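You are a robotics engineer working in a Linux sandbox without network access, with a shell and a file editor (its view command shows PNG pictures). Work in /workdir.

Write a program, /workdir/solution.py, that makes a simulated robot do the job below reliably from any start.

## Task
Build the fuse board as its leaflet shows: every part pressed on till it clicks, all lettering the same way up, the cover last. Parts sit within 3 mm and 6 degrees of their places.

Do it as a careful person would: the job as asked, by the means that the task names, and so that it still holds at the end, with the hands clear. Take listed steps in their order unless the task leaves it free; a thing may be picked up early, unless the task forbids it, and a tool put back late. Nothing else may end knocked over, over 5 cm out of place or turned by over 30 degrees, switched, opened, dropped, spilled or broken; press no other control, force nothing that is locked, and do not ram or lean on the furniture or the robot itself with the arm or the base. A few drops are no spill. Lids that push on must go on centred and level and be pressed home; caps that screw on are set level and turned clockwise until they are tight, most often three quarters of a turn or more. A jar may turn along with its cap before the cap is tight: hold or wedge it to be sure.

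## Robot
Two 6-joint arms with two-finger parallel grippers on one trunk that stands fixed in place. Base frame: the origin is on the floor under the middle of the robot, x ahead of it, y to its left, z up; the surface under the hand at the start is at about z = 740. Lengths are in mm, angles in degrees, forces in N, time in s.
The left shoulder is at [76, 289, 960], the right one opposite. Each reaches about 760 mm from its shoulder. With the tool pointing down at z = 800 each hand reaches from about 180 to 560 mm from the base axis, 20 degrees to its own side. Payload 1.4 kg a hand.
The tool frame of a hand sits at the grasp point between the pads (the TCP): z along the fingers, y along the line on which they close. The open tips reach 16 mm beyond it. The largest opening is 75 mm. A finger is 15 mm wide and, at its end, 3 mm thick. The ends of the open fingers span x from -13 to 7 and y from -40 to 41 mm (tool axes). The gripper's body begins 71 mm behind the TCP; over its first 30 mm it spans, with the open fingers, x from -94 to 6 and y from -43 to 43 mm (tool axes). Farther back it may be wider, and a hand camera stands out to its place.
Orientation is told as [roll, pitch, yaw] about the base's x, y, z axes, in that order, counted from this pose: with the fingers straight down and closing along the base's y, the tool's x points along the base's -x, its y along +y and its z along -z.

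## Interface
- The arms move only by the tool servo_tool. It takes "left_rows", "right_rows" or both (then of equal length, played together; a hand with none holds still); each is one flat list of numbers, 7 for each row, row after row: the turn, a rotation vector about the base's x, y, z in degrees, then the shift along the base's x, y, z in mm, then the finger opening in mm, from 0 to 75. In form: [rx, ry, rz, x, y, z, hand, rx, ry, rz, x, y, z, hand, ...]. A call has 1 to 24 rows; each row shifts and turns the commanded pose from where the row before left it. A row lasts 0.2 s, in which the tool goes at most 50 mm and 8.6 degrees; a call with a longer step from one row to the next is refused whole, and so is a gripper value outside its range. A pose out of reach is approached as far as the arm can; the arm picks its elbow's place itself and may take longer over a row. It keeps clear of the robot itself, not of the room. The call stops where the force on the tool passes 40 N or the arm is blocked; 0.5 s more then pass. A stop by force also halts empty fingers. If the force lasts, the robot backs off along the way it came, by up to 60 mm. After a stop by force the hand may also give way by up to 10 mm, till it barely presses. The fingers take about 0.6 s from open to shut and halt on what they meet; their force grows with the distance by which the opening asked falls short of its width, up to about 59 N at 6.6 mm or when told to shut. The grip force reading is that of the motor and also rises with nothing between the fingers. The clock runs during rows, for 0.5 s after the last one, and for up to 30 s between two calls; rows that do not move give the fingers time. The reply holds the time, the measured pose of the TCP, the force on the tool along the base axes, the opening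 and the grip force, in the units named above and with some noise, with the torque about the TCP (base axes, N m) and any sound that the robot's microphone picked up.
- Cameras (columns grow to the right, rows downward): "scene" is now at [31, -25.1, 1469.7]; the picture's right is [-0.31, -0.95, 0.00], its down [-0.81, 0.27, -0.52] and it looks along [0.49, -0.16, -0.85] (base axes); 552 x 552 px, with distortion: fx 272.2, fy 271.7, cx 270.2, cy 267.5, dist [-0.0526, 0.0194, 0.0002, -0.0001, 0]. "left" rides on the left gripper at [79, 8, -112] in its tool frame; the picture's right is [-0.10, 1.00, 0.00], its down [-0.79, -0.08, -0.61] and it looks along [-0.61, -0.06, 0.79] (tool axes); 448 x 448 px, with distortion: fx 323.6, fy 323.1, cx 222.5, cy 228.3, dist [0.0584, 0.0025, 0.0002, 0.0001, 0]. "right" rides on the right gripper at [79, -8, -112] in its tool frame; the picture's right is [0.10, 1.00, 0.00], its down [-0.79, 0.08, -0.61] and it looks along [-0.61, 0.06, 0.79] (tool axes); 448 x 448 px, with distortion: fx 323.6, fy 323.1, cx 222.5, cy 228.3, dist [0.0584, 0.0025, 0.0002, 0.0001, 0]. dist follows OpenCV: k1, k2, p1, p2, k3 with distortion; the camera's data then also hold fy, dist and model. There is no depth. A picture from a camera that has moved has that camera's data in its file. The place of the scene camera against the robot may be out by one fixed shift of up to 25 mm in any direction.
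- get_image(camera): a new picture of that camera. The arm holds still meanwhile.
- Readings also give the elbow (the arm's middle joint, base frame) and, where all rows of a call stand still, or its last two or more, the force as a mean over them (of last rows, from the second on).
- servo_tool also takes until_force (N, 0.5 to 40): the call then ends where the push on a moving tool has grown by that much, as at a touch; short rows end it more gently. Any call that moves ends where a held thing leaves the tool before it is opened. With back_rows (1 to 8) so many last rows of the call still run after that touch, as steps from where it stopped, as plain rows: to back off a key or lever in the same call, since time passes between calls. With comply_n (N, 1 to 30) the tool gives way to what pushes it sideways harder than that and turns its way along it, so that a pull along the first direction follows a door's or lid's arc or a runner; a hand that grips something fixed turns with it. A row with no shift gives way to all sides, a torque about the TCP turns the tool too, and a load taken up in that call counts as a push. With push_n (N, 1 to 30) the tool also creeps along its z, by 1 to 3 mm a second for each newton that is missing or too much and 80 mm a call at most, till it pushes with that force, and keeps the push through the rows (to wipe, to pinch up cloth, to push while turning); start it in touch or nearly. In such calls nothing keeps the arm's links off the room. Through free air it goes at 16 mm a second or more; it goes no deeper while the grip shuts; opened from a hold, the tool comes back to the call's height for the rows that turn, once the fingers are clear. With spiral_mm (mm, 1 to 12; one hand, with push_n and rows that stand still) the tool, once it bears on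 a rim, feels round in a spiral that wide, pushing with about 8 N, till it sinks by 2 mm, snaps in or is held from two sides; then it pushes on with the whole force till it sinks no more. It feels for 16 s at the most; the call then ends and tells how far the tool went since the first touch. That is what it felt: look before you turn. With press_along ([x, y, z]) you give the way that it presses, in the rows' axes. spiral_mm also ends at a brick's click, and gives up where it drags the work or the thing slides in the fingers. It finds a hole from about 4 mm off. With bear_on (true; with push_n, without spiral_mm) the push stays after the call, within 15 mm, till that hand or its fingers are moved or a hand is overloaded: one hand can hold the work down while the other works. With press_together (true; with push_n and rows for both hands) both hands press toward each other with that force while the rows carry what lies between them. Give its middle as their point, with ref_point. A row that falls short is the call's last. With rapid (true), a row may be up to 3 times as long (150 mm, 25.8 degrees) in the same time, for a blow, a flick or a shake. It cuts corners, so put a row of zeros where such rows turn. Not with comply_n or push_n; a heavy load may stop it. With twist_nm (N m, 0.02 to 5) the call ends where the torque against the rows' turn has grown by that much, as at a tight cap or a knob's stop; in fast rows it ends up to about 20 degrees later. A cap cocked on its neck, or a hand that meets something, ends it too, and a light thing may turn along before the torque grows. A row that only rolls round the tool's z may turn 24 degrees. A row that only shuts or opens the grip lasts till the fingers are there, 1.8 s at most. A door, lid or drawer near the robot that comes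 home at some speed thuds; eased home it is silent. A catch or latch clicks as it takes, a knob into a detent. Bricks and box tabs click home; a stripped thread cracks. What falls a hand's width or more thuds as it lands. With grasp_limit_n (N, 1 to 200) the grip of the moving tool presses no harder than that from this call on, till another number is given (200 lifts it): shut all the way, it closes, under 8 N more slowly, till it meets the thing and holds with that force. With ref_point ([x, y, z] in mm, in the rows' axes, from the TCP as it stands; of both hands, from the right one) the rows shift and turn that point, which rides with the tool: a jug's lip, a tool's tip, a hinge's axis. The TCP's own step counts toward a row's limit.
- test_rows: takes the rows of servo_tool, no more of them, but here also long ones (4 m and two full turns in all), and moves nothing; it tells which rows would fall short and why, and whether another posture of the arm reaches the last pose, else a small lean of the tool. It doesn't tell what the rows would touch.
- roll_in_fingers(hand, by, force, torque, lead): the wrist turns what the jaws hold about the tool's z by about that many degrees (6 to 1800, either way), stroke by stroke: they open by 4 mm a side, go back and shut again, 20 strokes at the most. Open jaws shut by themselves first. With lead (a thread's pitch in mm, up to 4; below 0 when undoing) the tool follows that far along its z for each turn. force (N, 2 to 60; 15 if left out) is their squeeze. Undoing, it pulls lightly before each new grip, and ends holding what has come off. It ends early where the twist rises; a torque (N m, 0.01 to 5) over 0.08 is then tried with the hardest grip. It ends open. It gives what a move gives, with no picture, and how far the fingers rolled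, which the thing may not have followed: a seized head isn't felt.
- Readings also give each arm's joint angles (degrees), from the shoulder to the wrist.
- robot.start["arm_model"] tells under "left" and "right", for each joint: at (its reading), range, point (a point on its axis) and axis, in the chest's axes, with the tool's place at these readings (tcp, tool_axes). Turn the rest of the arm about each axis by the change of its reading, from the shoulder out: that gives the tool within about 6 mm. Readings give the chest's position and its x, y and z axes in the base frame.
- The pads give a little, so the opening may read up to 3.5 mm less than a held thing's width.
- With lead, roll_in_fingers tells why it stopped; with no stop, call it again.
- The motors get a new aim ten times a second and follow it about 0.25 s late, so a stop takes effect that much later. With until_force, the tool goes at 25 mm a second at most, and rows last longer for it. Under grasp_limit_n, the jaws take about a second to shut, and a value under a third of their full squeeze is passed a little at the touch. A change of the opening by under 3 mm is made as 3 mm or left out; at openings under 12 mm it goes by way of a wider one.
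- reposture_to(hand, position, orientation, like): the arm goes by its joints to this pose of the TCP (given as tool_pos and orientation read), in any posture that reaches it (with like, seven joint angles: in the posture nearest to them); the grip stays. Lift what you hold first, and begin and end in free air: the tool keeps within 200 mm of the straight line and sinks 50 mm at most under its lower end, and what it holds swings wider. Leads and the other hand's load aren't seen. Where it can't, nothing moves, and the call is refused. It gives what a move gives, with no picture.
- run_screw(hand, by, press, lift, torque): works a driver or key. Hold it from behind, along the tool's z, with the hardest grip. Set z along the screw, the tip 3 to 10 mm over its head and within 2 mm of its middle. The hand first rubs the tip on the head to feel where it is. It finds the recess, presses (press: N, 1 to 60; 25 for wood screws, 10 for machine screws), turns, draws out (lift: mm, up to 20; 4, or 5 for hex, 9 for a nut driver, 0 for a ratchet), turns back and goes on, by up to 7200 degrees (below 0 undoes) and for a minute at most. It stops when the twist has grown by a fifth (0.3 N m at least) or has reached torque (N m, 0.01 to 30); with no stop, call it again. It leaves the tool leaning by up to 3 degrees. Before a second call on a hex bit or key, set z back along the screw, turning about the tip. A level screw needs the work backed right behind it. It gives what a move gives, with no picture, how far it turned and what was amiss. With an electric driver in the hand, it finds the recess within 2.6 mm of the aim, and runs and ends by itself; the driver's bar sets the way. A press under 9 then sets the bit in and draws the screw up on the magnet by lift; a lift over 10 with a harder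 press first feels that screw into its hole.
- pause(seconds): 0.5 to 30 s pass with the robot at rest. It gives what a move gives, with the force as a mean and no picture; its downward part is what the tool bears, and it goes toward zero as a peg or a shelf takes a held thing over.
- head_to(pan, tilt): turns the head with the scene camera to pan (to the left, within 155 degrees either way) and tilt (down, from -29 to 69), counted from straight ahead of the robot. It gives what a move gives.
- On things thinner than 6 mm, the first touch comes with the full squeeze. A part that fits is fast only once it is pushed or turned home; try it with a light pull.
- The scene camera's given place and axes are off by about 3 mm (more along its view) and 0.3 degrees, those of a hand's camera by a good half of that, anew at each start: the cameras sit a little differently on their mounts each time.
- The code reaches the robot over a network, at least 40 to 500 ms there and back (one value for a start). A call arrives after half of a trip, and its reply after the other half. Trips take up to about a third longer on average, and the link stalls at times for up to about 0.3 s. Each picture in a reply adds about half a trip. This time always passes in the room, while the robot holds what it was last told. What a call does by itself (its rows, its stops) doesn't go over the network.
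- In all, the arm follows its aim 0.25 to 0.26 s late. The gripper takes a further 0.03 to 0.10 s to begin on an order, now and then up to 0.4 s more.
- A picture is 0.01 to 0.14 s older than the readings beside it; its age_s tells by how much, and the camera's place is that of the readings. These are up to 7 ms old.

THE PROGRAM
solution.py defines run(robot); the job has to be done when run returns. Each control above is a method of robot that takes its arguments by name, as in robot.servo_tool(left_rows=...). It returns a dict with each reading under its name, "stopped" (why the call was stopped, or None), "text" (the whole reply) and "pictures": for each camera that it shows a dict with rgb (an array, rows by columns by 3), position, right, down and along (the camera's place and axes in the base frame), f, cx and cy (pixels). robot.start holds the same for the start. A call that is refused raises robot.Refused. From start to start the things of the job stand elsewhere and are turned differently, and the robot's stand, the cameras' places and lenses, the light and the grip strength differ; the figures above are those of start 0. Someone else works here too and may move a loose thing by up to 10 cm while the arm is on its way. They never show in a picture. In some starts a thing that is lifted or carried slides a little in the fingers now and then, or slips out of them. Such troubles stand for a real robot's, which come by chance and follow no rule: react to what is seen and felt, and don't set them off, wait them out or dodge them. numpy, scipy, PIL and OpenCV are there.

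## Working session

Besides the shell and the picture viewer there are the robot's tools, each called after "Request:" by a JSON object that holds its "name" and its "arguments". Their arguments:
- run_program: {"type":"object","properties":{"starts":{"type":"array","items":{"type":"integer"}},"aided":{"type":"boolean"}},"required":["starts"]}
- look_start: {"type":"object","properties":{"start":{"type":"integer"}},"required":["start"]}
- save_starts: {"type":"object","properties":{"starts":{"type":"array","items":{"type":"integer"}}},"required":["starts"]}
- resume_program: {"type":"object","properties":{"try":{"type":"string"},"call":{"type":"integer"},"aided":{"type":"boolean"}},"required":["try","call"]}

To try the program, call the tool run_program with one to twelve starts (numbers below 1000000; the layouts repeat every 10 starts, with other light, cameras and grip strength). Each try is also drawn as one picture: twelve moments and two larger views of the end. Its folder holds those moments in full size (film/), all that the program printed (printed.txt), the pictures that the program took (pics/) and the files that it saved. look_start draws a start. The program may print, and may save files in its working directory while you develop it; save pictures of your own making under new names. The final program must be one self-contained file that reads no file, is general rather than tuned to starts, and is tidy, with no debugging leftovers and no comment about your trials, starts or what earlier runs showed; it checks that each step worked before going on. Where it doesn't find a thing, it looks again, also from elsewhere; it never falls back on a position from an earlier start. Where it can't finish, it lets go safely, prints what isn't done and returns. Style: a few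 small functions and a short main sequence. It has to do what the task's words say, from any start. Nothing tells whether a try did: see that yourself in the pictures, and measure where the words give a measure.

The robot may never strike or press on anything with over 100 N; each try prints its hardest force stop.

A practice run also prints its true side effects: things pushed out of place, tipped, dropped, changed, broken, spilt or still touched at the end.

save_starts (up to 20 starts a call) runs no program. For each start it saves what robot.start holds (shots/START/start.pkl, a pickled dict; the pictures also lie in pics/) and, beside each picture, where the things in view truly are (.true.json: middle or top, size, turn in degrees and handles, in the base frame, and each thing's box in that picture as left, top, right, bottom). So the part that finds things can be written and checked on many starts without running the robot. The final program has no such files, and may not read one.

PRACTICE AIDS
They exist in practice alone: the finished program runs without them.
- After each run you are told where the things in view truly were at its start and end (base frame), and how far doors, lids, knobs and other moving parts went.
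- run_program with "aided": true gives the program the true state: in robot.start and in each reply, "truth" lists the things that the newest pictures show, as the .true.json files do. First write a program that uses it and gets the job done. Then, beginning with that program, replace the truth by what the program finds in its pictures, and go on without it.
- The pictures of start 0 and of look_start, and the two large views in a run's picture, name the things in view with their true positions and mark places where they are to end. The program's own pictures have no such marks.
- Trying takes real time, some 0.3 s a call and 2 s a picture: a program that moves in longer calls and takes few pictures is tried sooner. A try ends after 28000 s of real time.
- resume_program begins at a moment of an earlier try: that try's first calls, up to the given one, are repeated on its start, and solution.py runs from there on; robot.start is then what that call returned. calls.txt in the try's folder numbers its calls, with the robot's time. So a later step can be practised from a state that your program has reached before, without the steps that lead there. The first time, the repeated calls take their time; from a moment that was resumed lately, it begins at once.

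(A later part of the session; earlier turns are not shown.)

Request:
{"name": "run_program", "arguments": {"starts": [332,333,334,335,336,337,338,339,340,341,342,343], "aided": true}}

```text
start 332: the program ran to its end; ended at 1560 s after 687 calls; force stops 0; side effects: none; picture: runs/071_start332/film.png
truly, at the start (base frame, mm): fuse board back middle [516.0, -132.0, 752.0], turned -90.0 degrees; blue neutral bar middle [307.0, -69.0, 746.0], turned -166.0 degrees; green earth bar middle [360.0, -177.0, 746.0], turned 74.0 degrees; main isolator middle [659.0, -378.0, 758.0], turned 103.0 degrees; fault current breaker middle [538.0, -324.0, 758.0], turned 38.0 degrees; yellow lever breaker middle [468.0, 123.0, 778.0], turned -94.0 degrees; blue lever breaker middle [592.0, 87.0, 778.0], turned -73.0 degrees; black lever breaker middle [529.0, 15.0, 778.0], turned -76.0 degrees; black lever breaker middle [408.0, 19.0, 778.0], turned -107.0 degrees; green lever breaker middle [556.0, 212.0, 778.0], turned -79.0 degrees; green lever breaker middle [363.0, 118.0, 778.0], turned -124.0 degrees; fuse board cover middle [379.0, -423.0, 771.0], turned -95.0 degrees; screw foot middle [405.0, 330.0, 766.0], turned -90.0 degrees; screw foot middle [485.0, 330.0, 766.0], turned -90.0 degrees; thick pine block middle [445.0, 370.0, 753.0], turned -90.0 degrees; screw foot middle [405.0, 410.0, 766.0], turned -90.0 degrees
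truly, at the end (base frame, mm): fuse board back middle [494.0, -147.0, 752.0], turned -78.0 degrees; blue neutral bar middle [543.0, -91.0, 757.0], turned -78.0 degrees; main isolator middle [479.0, -77.0, 783.0], turned -77.0 degrees; fault current breaker middle [487.0, -112.0, 783.0], turned -77.0 degrees; yellow lever breaker middle [492.0, -139.0, 783.0], turned -78.0 degrees; blue lever breaker middle [496.0, -156.0, 783.0], turned -78.0 degrees; black lever breaker middle [504.0, -191.0, 783.0], turned -78.0 degrees; black lever breaker middle [500.0, -174.0, 783.0], turned -78.0 degrees; green lever breaker middle [511.0, -227.0, 783.0], turned -78.0 degrees; green lever breaker middle [507.0, -209.0, 783.0], turned -78.0 degrees; fuse board cover middle [494.0, -147.0, 784.0], turned 102.0 degrees; screw foot middle [405.0, 410.0, 766.0], turned -90.0 degrees; screw foot middle [405.0, 330.0, 766.0], turned -90.0 degrees; thick pine block middle [445.0, 370.0, 753.0], turned -90.0 degrees; screw foot middle [485.0, 410.0, 766.0], turned -90.0 degrees; screw foot middle [485.0, 330.0, 766.0], turned -90.0 degrees
the main isolator is not as expected
The fuse board is built.
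calls 687 t 1559.8 cpu 159

start 333: the program ran to its end; ended at 1394 s after 727 calls; force stops 1, the hardest at 40 N; side effects: none; picture: runs/071_start333/film.png
truly, at the start (base frame, mm): fuse board back middle [448.0, -156.0, 752.0], turned 164.0 degrees; blue neutral bar middle [272.0, -144.0, 746.0], turned -123.0 degrees; green earth bar middle [257.0, 26.0, 746.0], turned 20.0 degrees; main isolator middle [502.0, -526.0, 758.0], turned -12.0 degrees; fault current breaker middle [523.0, -359.0, 758.0], turned -161.0 degrees; yellow lever breaker middle [369.0, 36.0, 778.0], turned -100.0 degrees; blue lever breaker middle [595.0, 52.0, 778.0], turned -102.0 degrees; black lever breaker middle [545.0, -7.0, 778.0], turned -82.0 degrees; black lever breaker middle [430.0, -12.0, 778.0], turned -95.0 degrees; green lever breaker middle [489.0, 151.0, 778.0], turned -52.0 degrees; green lever breaker middle [389.0, 108.0, 778.0], turned -66.0 degrees; fuse board cover middle [346.0, -449.0, 771.0], turned -83.0 degrees; screw foot middle [355.0, 280.0, 766.0], turned -90.0 degrees; screw foot middle [435.0, 280.0, 766.0], turned -90.0 degrees; thick pine block middle [395.0, 320.0, 753.0], turned -90.0 degrees; screw foot middle [355.0, 360.0, 766.0], turned -90.0 degrees
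truly, at the end (base frame, mm): fuse board back middle [457.0, -171.0, 752.0], turned 102.0 degrees; green earth bar middle [389.0, -138.0, 757.0], turned 102.0 degrees; main isolator middle [472.0, -241.0, 783.0], turned 103.0 degrees; fault current breaker middle [464.0, -206.0, 783.0], turned 102.0 degrees; yellow lever breaker middle [459.0, -179.0, 783.0], turned 102.0 degrees; blue lever breaker middle [455.0, -162.0, 783.0], turned 101.0 degrees; black lever breaker middle [448.0, -126.0, 783.0], turned 101.0 degrees; black lever breaker middle [452.0, -144.0, 783.0], turned 101.0 degrees; green lever breaker middle [441.0, -91.0, 783.0], turned 101.0 degrees; green lever breaker middle [445.0, -109.0, 783.0], turned 101.0 degrees; fuse board cover middle [457.0, -171.0, 784.0], turned 102.0 degrees; screw foot middle [355.0, 360.0, 766.0], turned -90.0 degrees; screw foot middle [355.0, 280.0, 766.0], turned -90.0 degrees; screw foot middle [435.0, 360.0, 766.0], turned -90.0 degrees; thick pine block middle [395.0, 320.0, 753.0], turned -90.0 degrees; cabinet floor panel middle [414.0, 600.0, 749.0], turned -90.0 degrees
the main isolator is not as expected
the right arm is off its way
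the right arm does not reach there
the right arm does not reach there
The fuse board is built.
calls 727 t 1394.0 cpu 148

start 334: the program ran to its end; ended at 1329 s after 646 calls; force stops 0; side effects: none; picture: runs/071_start334/film.png
truly, at the start (base frame, mm): fuse board back middle [369.0, -137.0, 752.0], turned -93.0 degrees; blue neutral bar middle [230.0, 25.0, 746.0], turned -180.0 degrees; green earth bar middle [481.0, -299.0, 746.0], turned -58.0 degrees; main isolator middle [476.0, -404.0, 758.0], turned -93.0 degrees; fault current breaker middle [518.0, -143.0, 758.0], turned 12.0 degrees; yellow lever breaker middle [274.0, 121.0, 778.0], turned -91.0 degrees; blue lever breaker middle [494.0, 99.0, 778.0], turned -89.0 degrees; black lever breaker middle [480.0, 58.0, 778.0], turned -79.0 degrees; black lever breaker middle [352.0, 43.0, 778.0], turned -53.0 degrees; green lever breaker middle [467.0, 153.0, 778.0], turned -66.0 degrees; green lever breaker middle [345.0, 186.0, 778.0], turned -91.0 degrees; fuse board cover middle [301.0, -424.0, 771.0], turned -82.0 degrees; screw foot middle [305.0, 330.0, 766.0], turned -90.0 degrees; screw foot middle [385.0, 330.0, 766.0], turned -90.0 degrees; leg socket middle [480.0, 317.0, 759.0], turned -93.0 degrees; thick pine block middle [345.0, 370.0, 753.0], turned -90.0 degrees
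truly, at the end (base frame, mm): fuse board back middle [360.0, -150.0, 752.0], turned -72.0 degrees; blue neutral bar middle [403.0, -88.0, 757.0], turned -72.0 degrees; main isolator middle [338.0, -81.0, 783.0], turned -71.0 degrees; fault current breaker middle [349.0, -115.0, 783.0], turned -71.0 degrees; yellow lever breaker middle [357.0, -141.0, 783.0], turned -72.0 degrees; blue lever breaker middle [363.0, -158.0, 783.0], turned -73.0 degrees; black lever breaker middle [374.0, -192.0, 783.0], turned -73.0 degrees; black lever breaker middle [369.0, -175.0, 783.0], turned -73.0 degrees; green lever breaker middle [386.0, -227.0, 783.0], turned -73.0 degrees; green lever breaker middle [380.0, -209.0, 783.0], turned -73.0 degrees; fuse board cover middle [360.0, -150.0, 784.0], turned -72.0 degrees; screw foot middle [305.0, 410.0, 766.0], turned -90.0 degrees; screw foot middle [305.0, 330.0, 766.0], turned -90.0 degrees; screw foot middle [385.0, 410.0, 766.0], turned -90.0 degrees; thick pine block middle [345.0, 370.0, 753.0], turned -90.0 degrees; screw foot middle [385.0, 330.0, 766.0], turned -90.0 degrees
The fuse board is built.
calls 646 t 1329.0 cpu 141

start 335: the program ran to its end; ended at 1299 s after 677 calls; force stops 0; side effects: none; picture: runs/071_start335/film.png
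truly, at the start (base frame, mm): fuse board back middle [470.0, -163.0, 752.0], turned 77.0 degrees; blue neutral bar middle [281.0, 12.0, 746.0], turned -88.0 degrees; green earth bar middle [255.0, -134.0, 746.0], turned -126.0 degrees; fault current breaker middle [265.0, -255.0, 758.0], turned -116.0 degrees; yellow lever breaker middle [341.0, 105.0, 778.0], turned -105.0 degrees; blue lever breaker middle [499.0, 92.0, 778.0], turned -92.0 degrees; black lever breaker middle [538.0, 9.0, 778.0], turned -63.0 degrees; black lever breaker middle [407.0, 18.0, 778.0], turned -90.0 degrees; green lever breaker middle [364.0, 205.0, 778.0], turned -72.0 degrees; fuse board cover middle [325.0, -422.0, 771.0], turned -90.0 degrees; screw foot middle [355.0, 330.0, 766.0], turned -90.0 degrees; screw foot middle [435.0, 330.0, 766.0], turned -90.0 degrees; thick pine block middle [395.0, 370.0, 753.0], turned -90.0 degrees; screw foot middle [355.0, 410.0, 766.0], turned -90.0 degrees; leg socket middle [530.0, 317.0, 759.0], turned -93.0 degrees; screw foot middle [435.0, 410.0, 766.0], turned -90.0 degrees
truly, at the end (base frame, mm): fuse board back middle [477.0, -207.0, 752.0], turned 107.0 degrees; main isolator middle [498.0, -276.0, 783.0], turned 108.0 degrees; fault current breaker middle [488.0, -241.0, 783.0], turned 107.0 degrees; yellow lever breaker middle [480.0, -215.0, 783.0], turned 107.0 degrees; blue lever breaker middle [475.0, -198.0, 783.0], turned 106.0 degrees; black lever breaker middle [464.0, -164.0, 783.0], turned 106.0 degrees; black lever breaker middle [470.0, -181.0, 783.0], turned 106.0 degrees; green lever breaker middle [454.0, -129.0, 783.0], turned 107.0 degrees; green lever breaker middle [459.0, -146.0, 783.0], turned 106.0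 degrees; fuse board cover middle [477.0, -207.0, 784.0], turned 107.0 degrees; screw foot middle [355.0, 410.0, 766.0], turned -90.0 degrees; screw foot middle [355.0, 330.0, 766.0], turned -90.0 degrees; thick pine block middle [395.0, 370.0, 753.0], turned -90.0 degrees; screw foot middle [435.0, 410.0, 766.0], turned -90.0 degrees; screw foot middle [435.0, 330.0, 766.0], turned -90.0 degrees; cabinet floor panel middle [414.0, 650.0, 749.0], turned -90.0 degrees
the back is not as expected
The fuse board is built.
calls 677 t 1299.4 cpu 137

start 336: the program ran to its end; ended at 1301 s after 665 calls; force stops 0; side effects: none; picture: runs/071_start336/film.png
truly, at the start (base frame, mm): fuse board back middle [512.0, -153.0, 752.0], turned -94.0 degrees; blue neutral bar middle [313.0, -216.0, 746.0], turned -146.0 degrees; green earth bar middle [348.0, -103.0, 746.0], turned -32.0 degrees; main isolator middle [597.0, -469.0, 758.0], turned -47.0 degrees; fault current breaker middle [609.0, -326.0, 758.0], turned -178.0 degrees; yellow lever breaker middle [355.0, 86.0, 778.0], turned -70.0 degrees; blue lever breaker middle [539.0, 102.0, 778.0], turned -70.0 degrees; black lever breaker middle [572.0, 36.0, 778.0], turned -81.0 degrees; black lever breaker middle [411.0, 9.0, 778.0], turned -91.0 degrees; green lever breaker middle [654.0, 179.0, 778.0], turned -89.0 degrees; green lever breaker middle [557.0, 176.0, 778.0], turned -53.0 degrees; fuse board cover middle [391.0, -425.0, 771.0], turned -81.0 degrees; screw foot middle [405.0, 410.0, 766.0], turned -90.0 degrees; screw foot middle [485.0, 410.0, 766.0], turned -90.0 degrees; screw foot middle [405.0, 330.0, 766.0], turned -90.0 degrees; thick pine block middle [445.0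, 370.0, 753.0], turned -90.0 degrees
truly, at the end (base frame, mm): fuse board back middle [470.0, -139.0, 752.0], turned -76.0 degrees; main isolator middle [453.0, -69.0, 783.0], turned -75.0 degrees; fault current breaker middle [462.0, -104.0, 783.0], turned -76.0 degrees; yellow lever breaker middle [468.0, -131.0, 783.0], turned -76.0 degrees; blue lever breaker middle [472.0, -148.0, 783.0], turned -77.0 degrees; black lever breaker middle [481.0, -183.0, 783.0], turned -77.0 degrees; black lever breaker middle [477.0, -166.0, 783.0], turned -77.0 degrees; green lever breaker middle [490.0, -218.0, 783.0], turned -77.0 degrees; green lever breaker middle [485.0, -201.0, 783.0], turned -77.0 degrees; fuse board cover middle [470.0, -139.0, 784.0], turned 104.0 degrees; screw foot middle [405.0, 410.0, 766.0], turned -90.0 degrees; screw foot middle [405.0, 330.0, 766.0], turned -90.0 degrees; thick pine block middle [445.0, 370.0, 753.0], turned -90.0 degrees; screw foot middle [485.0, 410.0, 766.0], turned -90.0 degrees; screw foot middle [485.0, 330.0, 766.0], turned -90.0 degrees; cabinet floor panel middle [464.0, 650.0, 749.0], turned -90.0 degrees
The fuse board is built.
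calls 665 t 1301.4 cpu 134

start 337: the program ran to its end; ended at 1902 s after 782 calls; force stops 2, the hardest at 40 N; side effects: none; picture: runs/071_start337/film.png
truly, at the start (base frame, mm): fuse board back middle [494.0, -150.0, 752.0], turned 1.0 degrees; blue neutral bar middle [333.0, -211.0, 746.0], turned -89.0 degrees; green earth bar middle [321.0, -3.0, 746.0], turned -167.0 degrees; main isolator middle [585.0, -462.0, 758.0], turned 102.0 degrees; fault current breaker middle [569.0, -316.0, 758.0], turned 20.0 degrees; yellow lever breaker middle [456.0, -19.0, 778.0], turned -83.0 degrees; blue lever breaker middle [558.0, 104.0, 778.0], turned -113.0 degrees; black lever breaker middle [591.0, -12.0, 778.0], turned -107.0 degrees; black lever breaker middle [418.0, 74.0, 778.0], turned -66.0 degrees; green lever breaker middle [719.0, 132.0, 778.0], turned -63.0 degrees; green lever breaker middle [517.0, 46.0, 778.0], turned -101.0 degrees; fuse board cover middle [370.0, -415.0, 771.0], turned 82.0 degrees; screw foot middle [405.0, 330.0, 766.0], turned -90.0 degrees; screw foot middle [485.0, 330.0, 766.0], turned -90.0 degrees; thick pine block middle [445.0, 370.0, 753.0], turned -90.0 degrees; screw foot middle [405.0, 410.0, 766.0], turned -90.0 degrees
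truly, at the end (base frame, mm): fuse board back middle [473.0, -161.0, 752.0], turned -77.0 degrees; main isolator middle [457.0, -91.0, 783.0], turned -75.0 degrees; fault current breaker middle [465.0, -126.0, 783.0], turned -76.0 degrees; yellow lever breaker middle [471.0, -152.0, 783.0], turned -76.0 degrees; blue lever breaker middle [475.0, -169.0, 783.0], turned -77.0 degrees; black lever breaker middle [484.0, -204.0, 783.0], turned -78.0 degrees; black lever breaker middle [480.0, -187.0, 783.0], turned -77.0 degrees; green lever breaker middle [492.0, -239.0, 783.0], turned -77.0 degrees; green lever breaker middle [488.0, -222.0, 783.0], turned -78.0 degrees; fuse board cover middle [473.0, -161.0, 784.0], turned -77.0 degrees; screw foot middle [405.0, 410.0, 766.0], turned -90.0 degrees; screw foot middle [405.0, 330.0, 766.0], turned -90.0 degrees; thick pine block middle [445.0, 370.0, 753.0], turned -90.0 degrees; screw foot middle [485.0, 410.0, 766.0], turned -90.0 degrees; screw foot middle [485.0, 330.0, 766.0], turned -90.0 degrees; cabinet floor panel middle [464.0, 650.0, 749.0], turned -90.0 degrees
the right arm stopped in row 1 (right hand): the held thing left the tool; the commanded pose is now the measured one
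the left arm stopped in row 6 (left hand): the force on the tool passed its limit at 40 N (the readings are from after the stop); the commanded pose is now the measured one
The fuse board is built.
calls 782 t 1901.7 cpu 154

start 338: the program ran to its end; ended at 1518 s after 724 calls; force stops 0; side effects: none; picture: runs/071_start338/film.png
truly, at the start (base frame, mm): fuse board back middle [409.0, -131.0, 752.0], turned -85.0 degrees; blue neutral bar middle [544.0, -35.0, 746.0], turned -70.0 degrees; green earth bar middle [272.0, -206.0, 746.0], turned -108.0 degrees; main isolator middle [539.0, -502.0, 758.0], turned -68.0 degrees; fault current breaker middle [501.0, -314.0, 758.0], turned 124.0 degrees; yellow lever breaker middle [269.0, 92.0, 778.0], turned -104.0 degrees; blue lever breaker middle [425.0, 80.0, 778.0], turned -73.0 degrees; black lever breaker middle [527.0, 45.0, 778.0], turned -80.0 degrees; black lever breaker middle [419.0, 22.0, 778.0], turned -93.0 degrees; green lever breaker middle [472.0, 156.0, 778.0], turned -63.0 degrees; green lever breaker middle [375.0, 162.0, 778.0], turned -98.0 degrees; fuse board cover middle [329.0, -420.0, 771.0], turned -101.0 degrees; screw foot middle [355.0, 410.0, 766.0], turned -90.0 degrees; screw foot middle [435.0, 410.0, 766.0], turned -90.0 degrees; thick pine block middle [395.0, 370.0, 753.0], turned -90.0 degrees; screw foot middle [355.0, 330.0, 766.0], turned -90.0 degrees
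truly, at the end (base frame, mm): fuse board back middle [449.0, -140.0, 752.0], turned -75.0 degrees; blue neutral bar middle [495.0, -82.0, 757.0], turned -76.0 degrees; main isolator middle [430.0, -71.0, 783.0], turned -74.0 degrees; fault current breaker middle [440.0, -105.0, 783.0], turned -75.0 degrees; yellow lever breaker middle [446.0, -131.0, 783.0], turned -75.0 degrees; blue lever breaker middle [451.0, -149.0, 783.0], turned -76.0 degrees; black lever breaker middle [460.0, -184.0, 783.0], turned -77.0 degrees; black lever breaker middle [455.0, -166.0, 783.0], turned -77.0 degrees; green lever breaker middle [469.0, -219.0, 783.0], turned -76.0 degrees; green lever breaker middle [464.0, -201.0, 783.0], turned -77.0 degrees; fuse board cover middle [449.0, -140.0, 784.0], turned 104.0 degrees; screw foot middle [355.0, 410.0, 766.0], turned -90.0 degrees; screw foot middle [355.0, 330.0, 766.0], turned -90.0 degrees; thick pine block middle [395.0, 370.0, 753.0], turned -90.0 degrees; screw foot middle [435.0, 410.0, 766.0], turned -90.0 degrees; screw foot middle [435.0, 330.0, 766.0], turned -90.0 degrees
the right arm stopped in row 6 (right hand): the held thing left the tool; the commanded pose is now the measured one
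the green earth bar is not as expected
The fuse board is built.
calls 724 t 1517.5 cpu 174

start 339: the program ran to its end; ended at 1637 s after 852 calls; force stops 0; side effects: none; picture: runs/071_start339/film.png
truly, at the start (base frame, mm): fuse board back middle [482.0, -199.0, 752.0], turned -179.0 degrees; blue neutral bar middle [341.0, -33.0, 746.0], turned 104.0 degrees; green earth bar middle [331.0, -210.0, 746.0], turned 96.0 degrees; main isolator middle [641.0, -478.0, 758.0], turned 171.0 degrees; fault current breaker middle [540.0, -437.0, 758.0], turned 8.0 degrees; yellow lever breaker middle [404.0, 81.0, 778.0], turned -77.0 degrees; blue lever breaker middle [586.0, 86.0, 778.0], turned -104.0 degrees; black lever breaker middle [504.0, 40.0, 778.0], turned -92.0 degrees; black lever breaker middle [476.0, -42.0, 778.0], turned -122.0 degrees; green lever breaker middle [486.0, 214.0, 778.0], turned -69.0 degrees; green lever breaker middle [441.0, 156.0, 778.0], turned -100.0 degrees; fuse board cover middle [388.0, -430.0, 771.0], turned -84.0 degrees; screw foot middle [405.0, 410.0, 766.0], turned -90.0 degrees; screw foot middle [405.0, 330.0, 766.0], turned -90.0 degrees; thick pine block middle [445.0, 370.0, 753.0], turned -90.0 degrees; screw foot middle [485.0, 410.0, 766.0], turned -90.0 degrees
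truly, at the end (base frame, mm): fuse board back middle [540.0, -212.0, 752.0], turned 105.0 degrees; main isolator middle [558.0, -281.0, 783.0], turned 106.0 degrees; fault current breaker middle [549.0, -246.0, 783.0], turned 105.0 degrees; yellow lever breaker middle [542.0, -220.0, 783.0], turned 105.0 degrees; blue lever breaker middle [537.0, -203.0, 783.0], turned 104.0 degrees; black lever breaker middle [528.0, -168.0, 783.0], turned 104.0 degrees; black lever breaker middle [533.0, -186.0, 783.0], turned 104.0 degrees; green lever breaker middle [519.0, -133.0, 783.0], turned 105.0 degrees; green lever breaker middle [524.0, -151.0, 783.0], turned 105.0 degrees; fuse board cover middle [540.0, -212.0, 784.0], turned 105.0 degrees; screw foot middle [405.0, 410.0, 766.0], turned -90.0 degrees; screw foot middle [405.0, 330.0, 766.0], turned -90.0 degrees; thick pine block middle [445.0, 370.0, 753.0], turned -90.0 degrees; screw foot middle [485.0, 410.0, 766.0], turned -90.0 degrees; screw foot middle [485.0, 330.0, 766.0], turned -90.0 degrees; cabinet floor panel middle [464.0, 650.0, 749.0], turned -90.0 degrees
the right arm stopped in row 1 (right hand): the held thing left the tool; the commanded pose is now the measured one
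the right arm stopped in row 5 (right hand): the held thing left the tool; the commanded pose is now the measured one
the right arm stopped in row 6 (right hand): the held thing left the tool; the commanded pose is now the measured one
the left arm stopped in row 16 (left hand): the held thing left the tool; the commanded pose is now the measured one
the green breaker does not click
The fuse board is built.
calls 852 t 1636.6 cpu 175

start 340: the program ran to its end; ended at 1405 s after 742 calls; force stops 0; side effects: none; picture: runs/071_start340/film.png
truly, at the start (base frame, mm): fuse board back middle [454.0, -106.0, 752.0], turned 174.0 degrees; blue neutral bar middle [355.0, -254.0, 746.0], turned 179.0 degrees; green earth bar middle [474.0, -263.0, 746.0], turned -151.0 degrees; main isolator middle [581.0, -471.0, 758.0], turned -115.0 degrees; fault current breaker middle [586.0, -358.0, 758.0], turned 96.0 degrees; yellow lever breaker middle [358.0, 87.0, 778.0], turned -67.0 degrees; blue lever breaker middle [517.0, 88.0, 778.0], turned -87.0 degrees; black lever breaker middle [508.0, 35.0, 778.0], turned -103.0 degrees; black lever breaker middle [382.0, 20.0, 778.0], turned -101.0 degrees; green lever breaker middle [594.0, 204.0, 778.0], turned -80.0 degrees; green lever breaker middle [441.0, 187.0, 778.0], turned -61.0 degrees; fuse board cover middle [370.0, -433.0, 771.0], turned -88.0 degrees; screw foot middle [405.0, 330.0, 766.0], turned -90.0 degrees; screw foot middle [485.0, 330.0, 766.0], turned -90.0 degrees; thick pine block middle [445.0, 370.0, 753.0], turned -90.0 degrees; screw foot middle [405.0, 410.0, 766.0], turned -90.0 degrees
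truly, at the end (base frame, mm): fuse board back middle [436.0, -122.0, 752.0], turned 109.0 degrees; green earth bar middle [364.0, -100.0, 757.0], turned 110.0 degrees; main isolator middle [460.0, -190.0, 783.0], turned 110.0 degrees; fault current breaker middle [448.0, -156.0, 783.0], turned 110.0 degrees; yellow lever breaker middle [439.0, -131.0, 783.0], turned 110.0 degrees; blue lever breaker middle [433.0, -114.0, 783.0], turned 110.0 degrees; black lever breaker middle [421.0, -80.0, 783.0], turned 109.0 degrees; black lever breaker middle [427.0, -97.0, 783.0], turned 109.0 degrees; green lever breaker middle [409.0, -46.0, 783.0], turned 109.0 degrees; green lever breaker middle [415.0, -63.0, 783.0], turned 109.0 degrees; fuse board cover middle [436.0, -122.0, 784.0], turned -71.0 degrees; screw foot middle [405.0, 410.0, 766.0], turned -90.0 degrees; screw foot middle [405.0, 330.0, 766.0], turned -90.0 degrees; thick pine block middle [445.0, 370.0, 753.0], turned -90.0 degrees; screw foot middle [485.0, 410.0, 766.0], turned -90.0 degrees; screw foot middle [485.0, 330.0, 766.0], turned -90.0 degrees
the left arm stopped in row 1 (left hand): the held thing left the tool; the commanded pose is now the measured one
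the left arm stopped in row 24 (left hand): the held thing left the tool; the commanded pose is now the measured one
the left arm stopped in row 1 (left hand): the held thing left the tool; the commanded pose is now the measured one
The fuse board is built.
calls 742 t 1405.2 cpu 166

start 341: the program ran to its end; ended at 1289 s after 641 calls; force stops 0; side effects: none; picture: runs/071_start341/film.png
truly, at the start (base frame, mm): fuse board back middle [473.0, -194.0, 752.0], turned -92.0 degrees; blue neutral bar middle [498.0, -413.0, 746.0], turned 82.0 degrees; green earth bar middle [554.0, 128.0, 746.0], turned 30.0 degrees; main isolator middle [630.0, -574.0, 758.0], turned 95.0 degrees; fault current breaker middle [590.0, -383.0, 758.0], turned 140.0 degrees; yellow lever breaker middle [361.0, 28.0, 778.0], turned -103.0 degrees; blue lever breaker middle [501.0, 53.0, 778.0], turned -99.0 degrees; black lever breaker middle [606.0, -44.0, 778.0], turned -73.0 degrees; black lever breaker middle [466.0, -6.0, 778.0], turned -79.0 degrees; green lever breaker middle [691.0, 60.0, 778.0], turned -64.0 degrees; green lever breaker middle [340.0, 114.0, 778.0], turned -104.0 degrees; fuse board cover middle [364.0, -456.0, 771.0], turned -75.0 degrees; screw foot middle [405.0, 360.0, 766.0], turned -90.0 degrees; screw foot middle [405.0, 280.0, 766.0], turned -90.0 degrees; thick pine block middle [445.0, 320.0, 753.0], turned -90.0 degrees; screw foot middle [485.0, 360.0, 766.0], turned -90.0 degrees
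truly, at the end (base frame, mm): fuse board back middle [471.0, -192.0, 752.0], turned -95.0 degrees; blue neutral bar middle [534.0, -152.0, 757.0], turned -95.0 degrees; main isolator middle [476.0, -120.0, 783.0], turned -94.0 degrees; fault current breaker middle [473.0, -156.0, 783.0], turned -94.0 degrees; yellow lever breaker middle [471.0, -183.0, 783.0], turned -94.0 degrees; blue lever breaker middle [470.0, -201.0, 783.0], turned -94.0 degrees; black lever breaker middle [467.0, -237.0, 783.0], turned -95.0 degrees; black lever breaker middle [468.0, -219.0, 783.0], turned -95.0 degrees; green lever breaker middle [464.0, -273.0, 783.0], turned -95.0 degrees; green lever breaker middle [466.0, -255.0, 783.0], turned -95.0 degrees; fuse board cover middle [471.0, -192.0, 784.0], turned 86.0 degrees; screw foot middle [405.0, 360.0, 766.0], turned -90.0 degrees; screw foot middle [405.0, 280.0, 766.0], turned -90.0 degrees; thick pine block middle [445.0, 320.0, 753.0], turned -90.0 degrees; screw foot middle [485.0, 360.0, 766.0], turned -90.0 degrees; cabinet floor panel middle [464.0, 600.0, 749.0], turned -90.0 degrees
The fuse board is built.
calls 641 t 1289.4 cpu 136

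start 342: the program ran to its end; ended at 1631 s after 745 calls; force stops 0; side effects: none; picture: runs/071_start342/film.png
truly, at the start (base frame, mm): fuse board back middle [516.0, -132.0, 752.0], turned -90.0 degrees; blue neutral bar middle [307.0, -69.0, 746.0], turned -166.0 degrees; green earth bar middle [360.0, -177.0, 746.0], turned 74.0 degrees; main isolator middle [659.0, -378.0, 758.0], turned 103.0 degrees; fault current breaker middle [538.0, -324.0, 758.0], turned 38.0 degrees; yellow lever breaker middle [468.0, 123.0, 778.0], turned -94.0 degrees; blue lever breaker middle [592.0, 87.0, 778.0], turned -73.0 degrees; black lever breaker middle [529.0, 15.0, 778.0], turned -76.0 degrees; black lever breaker middle [408.0, 19.0, 778.0], turned -107.0 degrees; green lever breaker middle [556.0, 212.0, 778.0], turned -79.0 degrees; green lever breaker middle [363.0, 118.0, 778.0], turned -124.0 degrees; fuse board cover middle [379.0, -423.0, 771.0], turned -95.0 degrees; screw foot middle [405.0, 410.0, 766.0], turned -90.0 degrees; screw foot middle [485.0, 410.0, 766.0], turned -90.0 degrees; screw foot middle [405.0, 330.0, 766.0], turned -90.0 degrees; thick pine block middle [445.0, 370.0, 753.0], turned -90.0 degrees
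truly, at the end (base frame, mm): fuse board back middle [499.0, -151.0, 752.0], turned -77.0 degrees; main isolator middle [483.0, -80.0, 783.0], turned -76.0 degrees; fault current breaker middle [491.0, -116.0, 783.0], turned -77.0 degrees; yellow lever breaker middle [497.0, -142.0, 783.0], turned -77.0 degrees; blue lever breaker middle [501.0, -160.0, 783.0], turned -78.0 degrees; black lever breaker middle [508.0, -195.0, 783.0], turned -78.0 degrees; black lever breaker middle [504.0, -177.0, 783.0], turned -78.0 degrees; green lever breaker middle [516.0, -230.0, 783.0], turned -77.0 degrees; green lever breaker middle [512.0, -212.0, 783.0], turned -78.0 degrees; fuse board cover middle [499.0, -151.0, 784.0], turned 103.0 degrees; screw foot middle [405.0, 410.0, 766.0], turned -90.0 degrees; screw foot middle [405.0, 330.0, 766.0], turned -90.0 degrees; thick pine block middle [445.0, 370.0, 753.0], turned -90.0 degrees; screw foot middle [485.0, 410.0, 766.0], turned -90.0 degrees; screw foot middle [485.0, 330.0, 766.0], turned -90.0 degrees; cabinet floor panel middle [464.0, 650.0, 749.0], turned -90.0 degrees
the blue neutral bar is not where it should be
The fuse board is built.
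calls 745 t 1630.5 cpu 176

start 343: the program ran to its end; ended at 1281 s after 664 calls; force stops 0; side effects: none; picture: runs/071_start343/film.png
truly, at the start (base frame, mm): fuse board back middle [448.0, -156.0, 752.0], turned 164.0 degrees; blue neutral bar middle [272.0, -144.0, 746.0], turned -123.0 degrees; green earth bar middle [257.0, 26.0, 746.0], turned 20.0 degrees; main isolator middle [502.0, -526.0, 758.0], turned -12.0 degrees; fault current breaker middle [523.0, -359.0, 758.0], turned -161.0 degrees; yellow lever breaker middle [369.0, 36.0, 778.0], turned -100.0 degrees; blue lever breaker middle [595.0, 52.0, 778.0], turned -102.0 degrees; black lever breaker middle [545.0, -7.0, 778.0], turned -82.0 degrees; black lever breaker middle [430.0, -12.0, 778.0], turned -95.0 degrees; green lever breaker middle [489.0, 151.0, 778.0], turned -52.0 degrees; green lever breaker middle [389.0, 108.0, 778.0], turned -66.0 degrees; fuse board cover middle [346.0, -449.0, 771.0], turned -83.0 degrees; screw foot middle [355.0, 360.0, 766.0], turned -90.0 degrees; screw foot middle [355.0, 280.0, 766.0], turned -90.0 degrees; screw foot middle [435.0, 360.0, 766.0], turned -90.0 degrees; thick pine block middle [395.0, 320.0, 753.0], turned -90.0 degrees
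truly, at the end (base frame, mm): fuse board back middle [457.0, -173.0, 752.0], turned 95.0 degrees; green earth bar middle [394.0, -133.0, 757.0], turned 95.0 degrees; main isolator middle [463.0, -245.0, 783.0], turned 95.0 degrees; fault current breaker middle [460.0, -209.0, 783.0], turned 95.0 degrees; yellow lever breaker middle [458.0, -182.0, 783.0], turned 95.0 degrees; blue lever breaker middle [457.0, -164.0, 783.0], turned 95.0 degrees; black lever breaker middle [454.0, -129.0, 783.0], turned 94.0 degrees; black lever breaker middle [455.0, -146.0, 783.0], turned 94.0 degrees; green lever breaker middle [451.0, -93.0, 783.0], turned 94.0 degrees; green lever breaker middle [452.0, -111.0, 783.0], turned 94.0 degrees; fuse board cover middle [457.0, -173.0, 784.0], turned 95.0 degrees; screw foot middle [355.0, 360.0, 766.0], turned -90.0 degrees; screw foot middle [355.0, 280.0, 766.0], turned -90.0 degrees; screw foot middle [435.0, 360.0, 766.0], turned -90.0 degrees; thick pine block middle [395.0, 320.0, 753.0], turned -90.0 degrees; screw foot middle [435.0, 280.0, 766.0], turned -90.0 degrees
the right arm does not reach there
the right arm does not reach there
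The fuse board is built.
calls 664 t 1281.3 cpu 135
```

```bash
cd /workdir && ls && wc -l src/*.py && cat build.py
```

```text
build.py
crop.py
dev
kin0.py
lib
m.png
m2.png
mont.py
pics
runs
shots
solution.py
src
src_036
src_038
src_039
src_041
src_046
src_052b
src_070
start0
state.pkl
t.py
t2.py
tools_list.py
tplan.py
  132 src/a_geom.py
  269 src/b_model.py
  200 src/c_vision.py
  149 src/d_find.py
  235 src/d_plan.py
  170 src/e_arm.py
  183 src/f_bench.py
  134 src/g_task.py
  105 src/h_fit.py
   97 src/i_main.py
 1674 total
"""build.py [tail files...]: joins src/*.py (and dev tails) into solution.py"""
import glob,re,sys
parts=[]
for f in sorted(glob.glob('/workdir/src/?_*.py')):
    s=re.sub(r'^from [a-z]_\w+ import \*\n','',open(f).read(),flags=re.M)
    parts.append(s.strip('\n'))
for f in sys.argv[1:]: parts.append(re.sub(r'^from [a-z]_\w+ import \*\n','',open(f).read(),flags=re.M).strip('\n'))
open('/workdir/solution.py','w').write('\n\n\n'.join(parts)+'\n')
compile(open('/workdir/solution.py').read(),'solution.py','exec')
print('built',sum(p.count('\n')+3 for p in parts),'lines')
```

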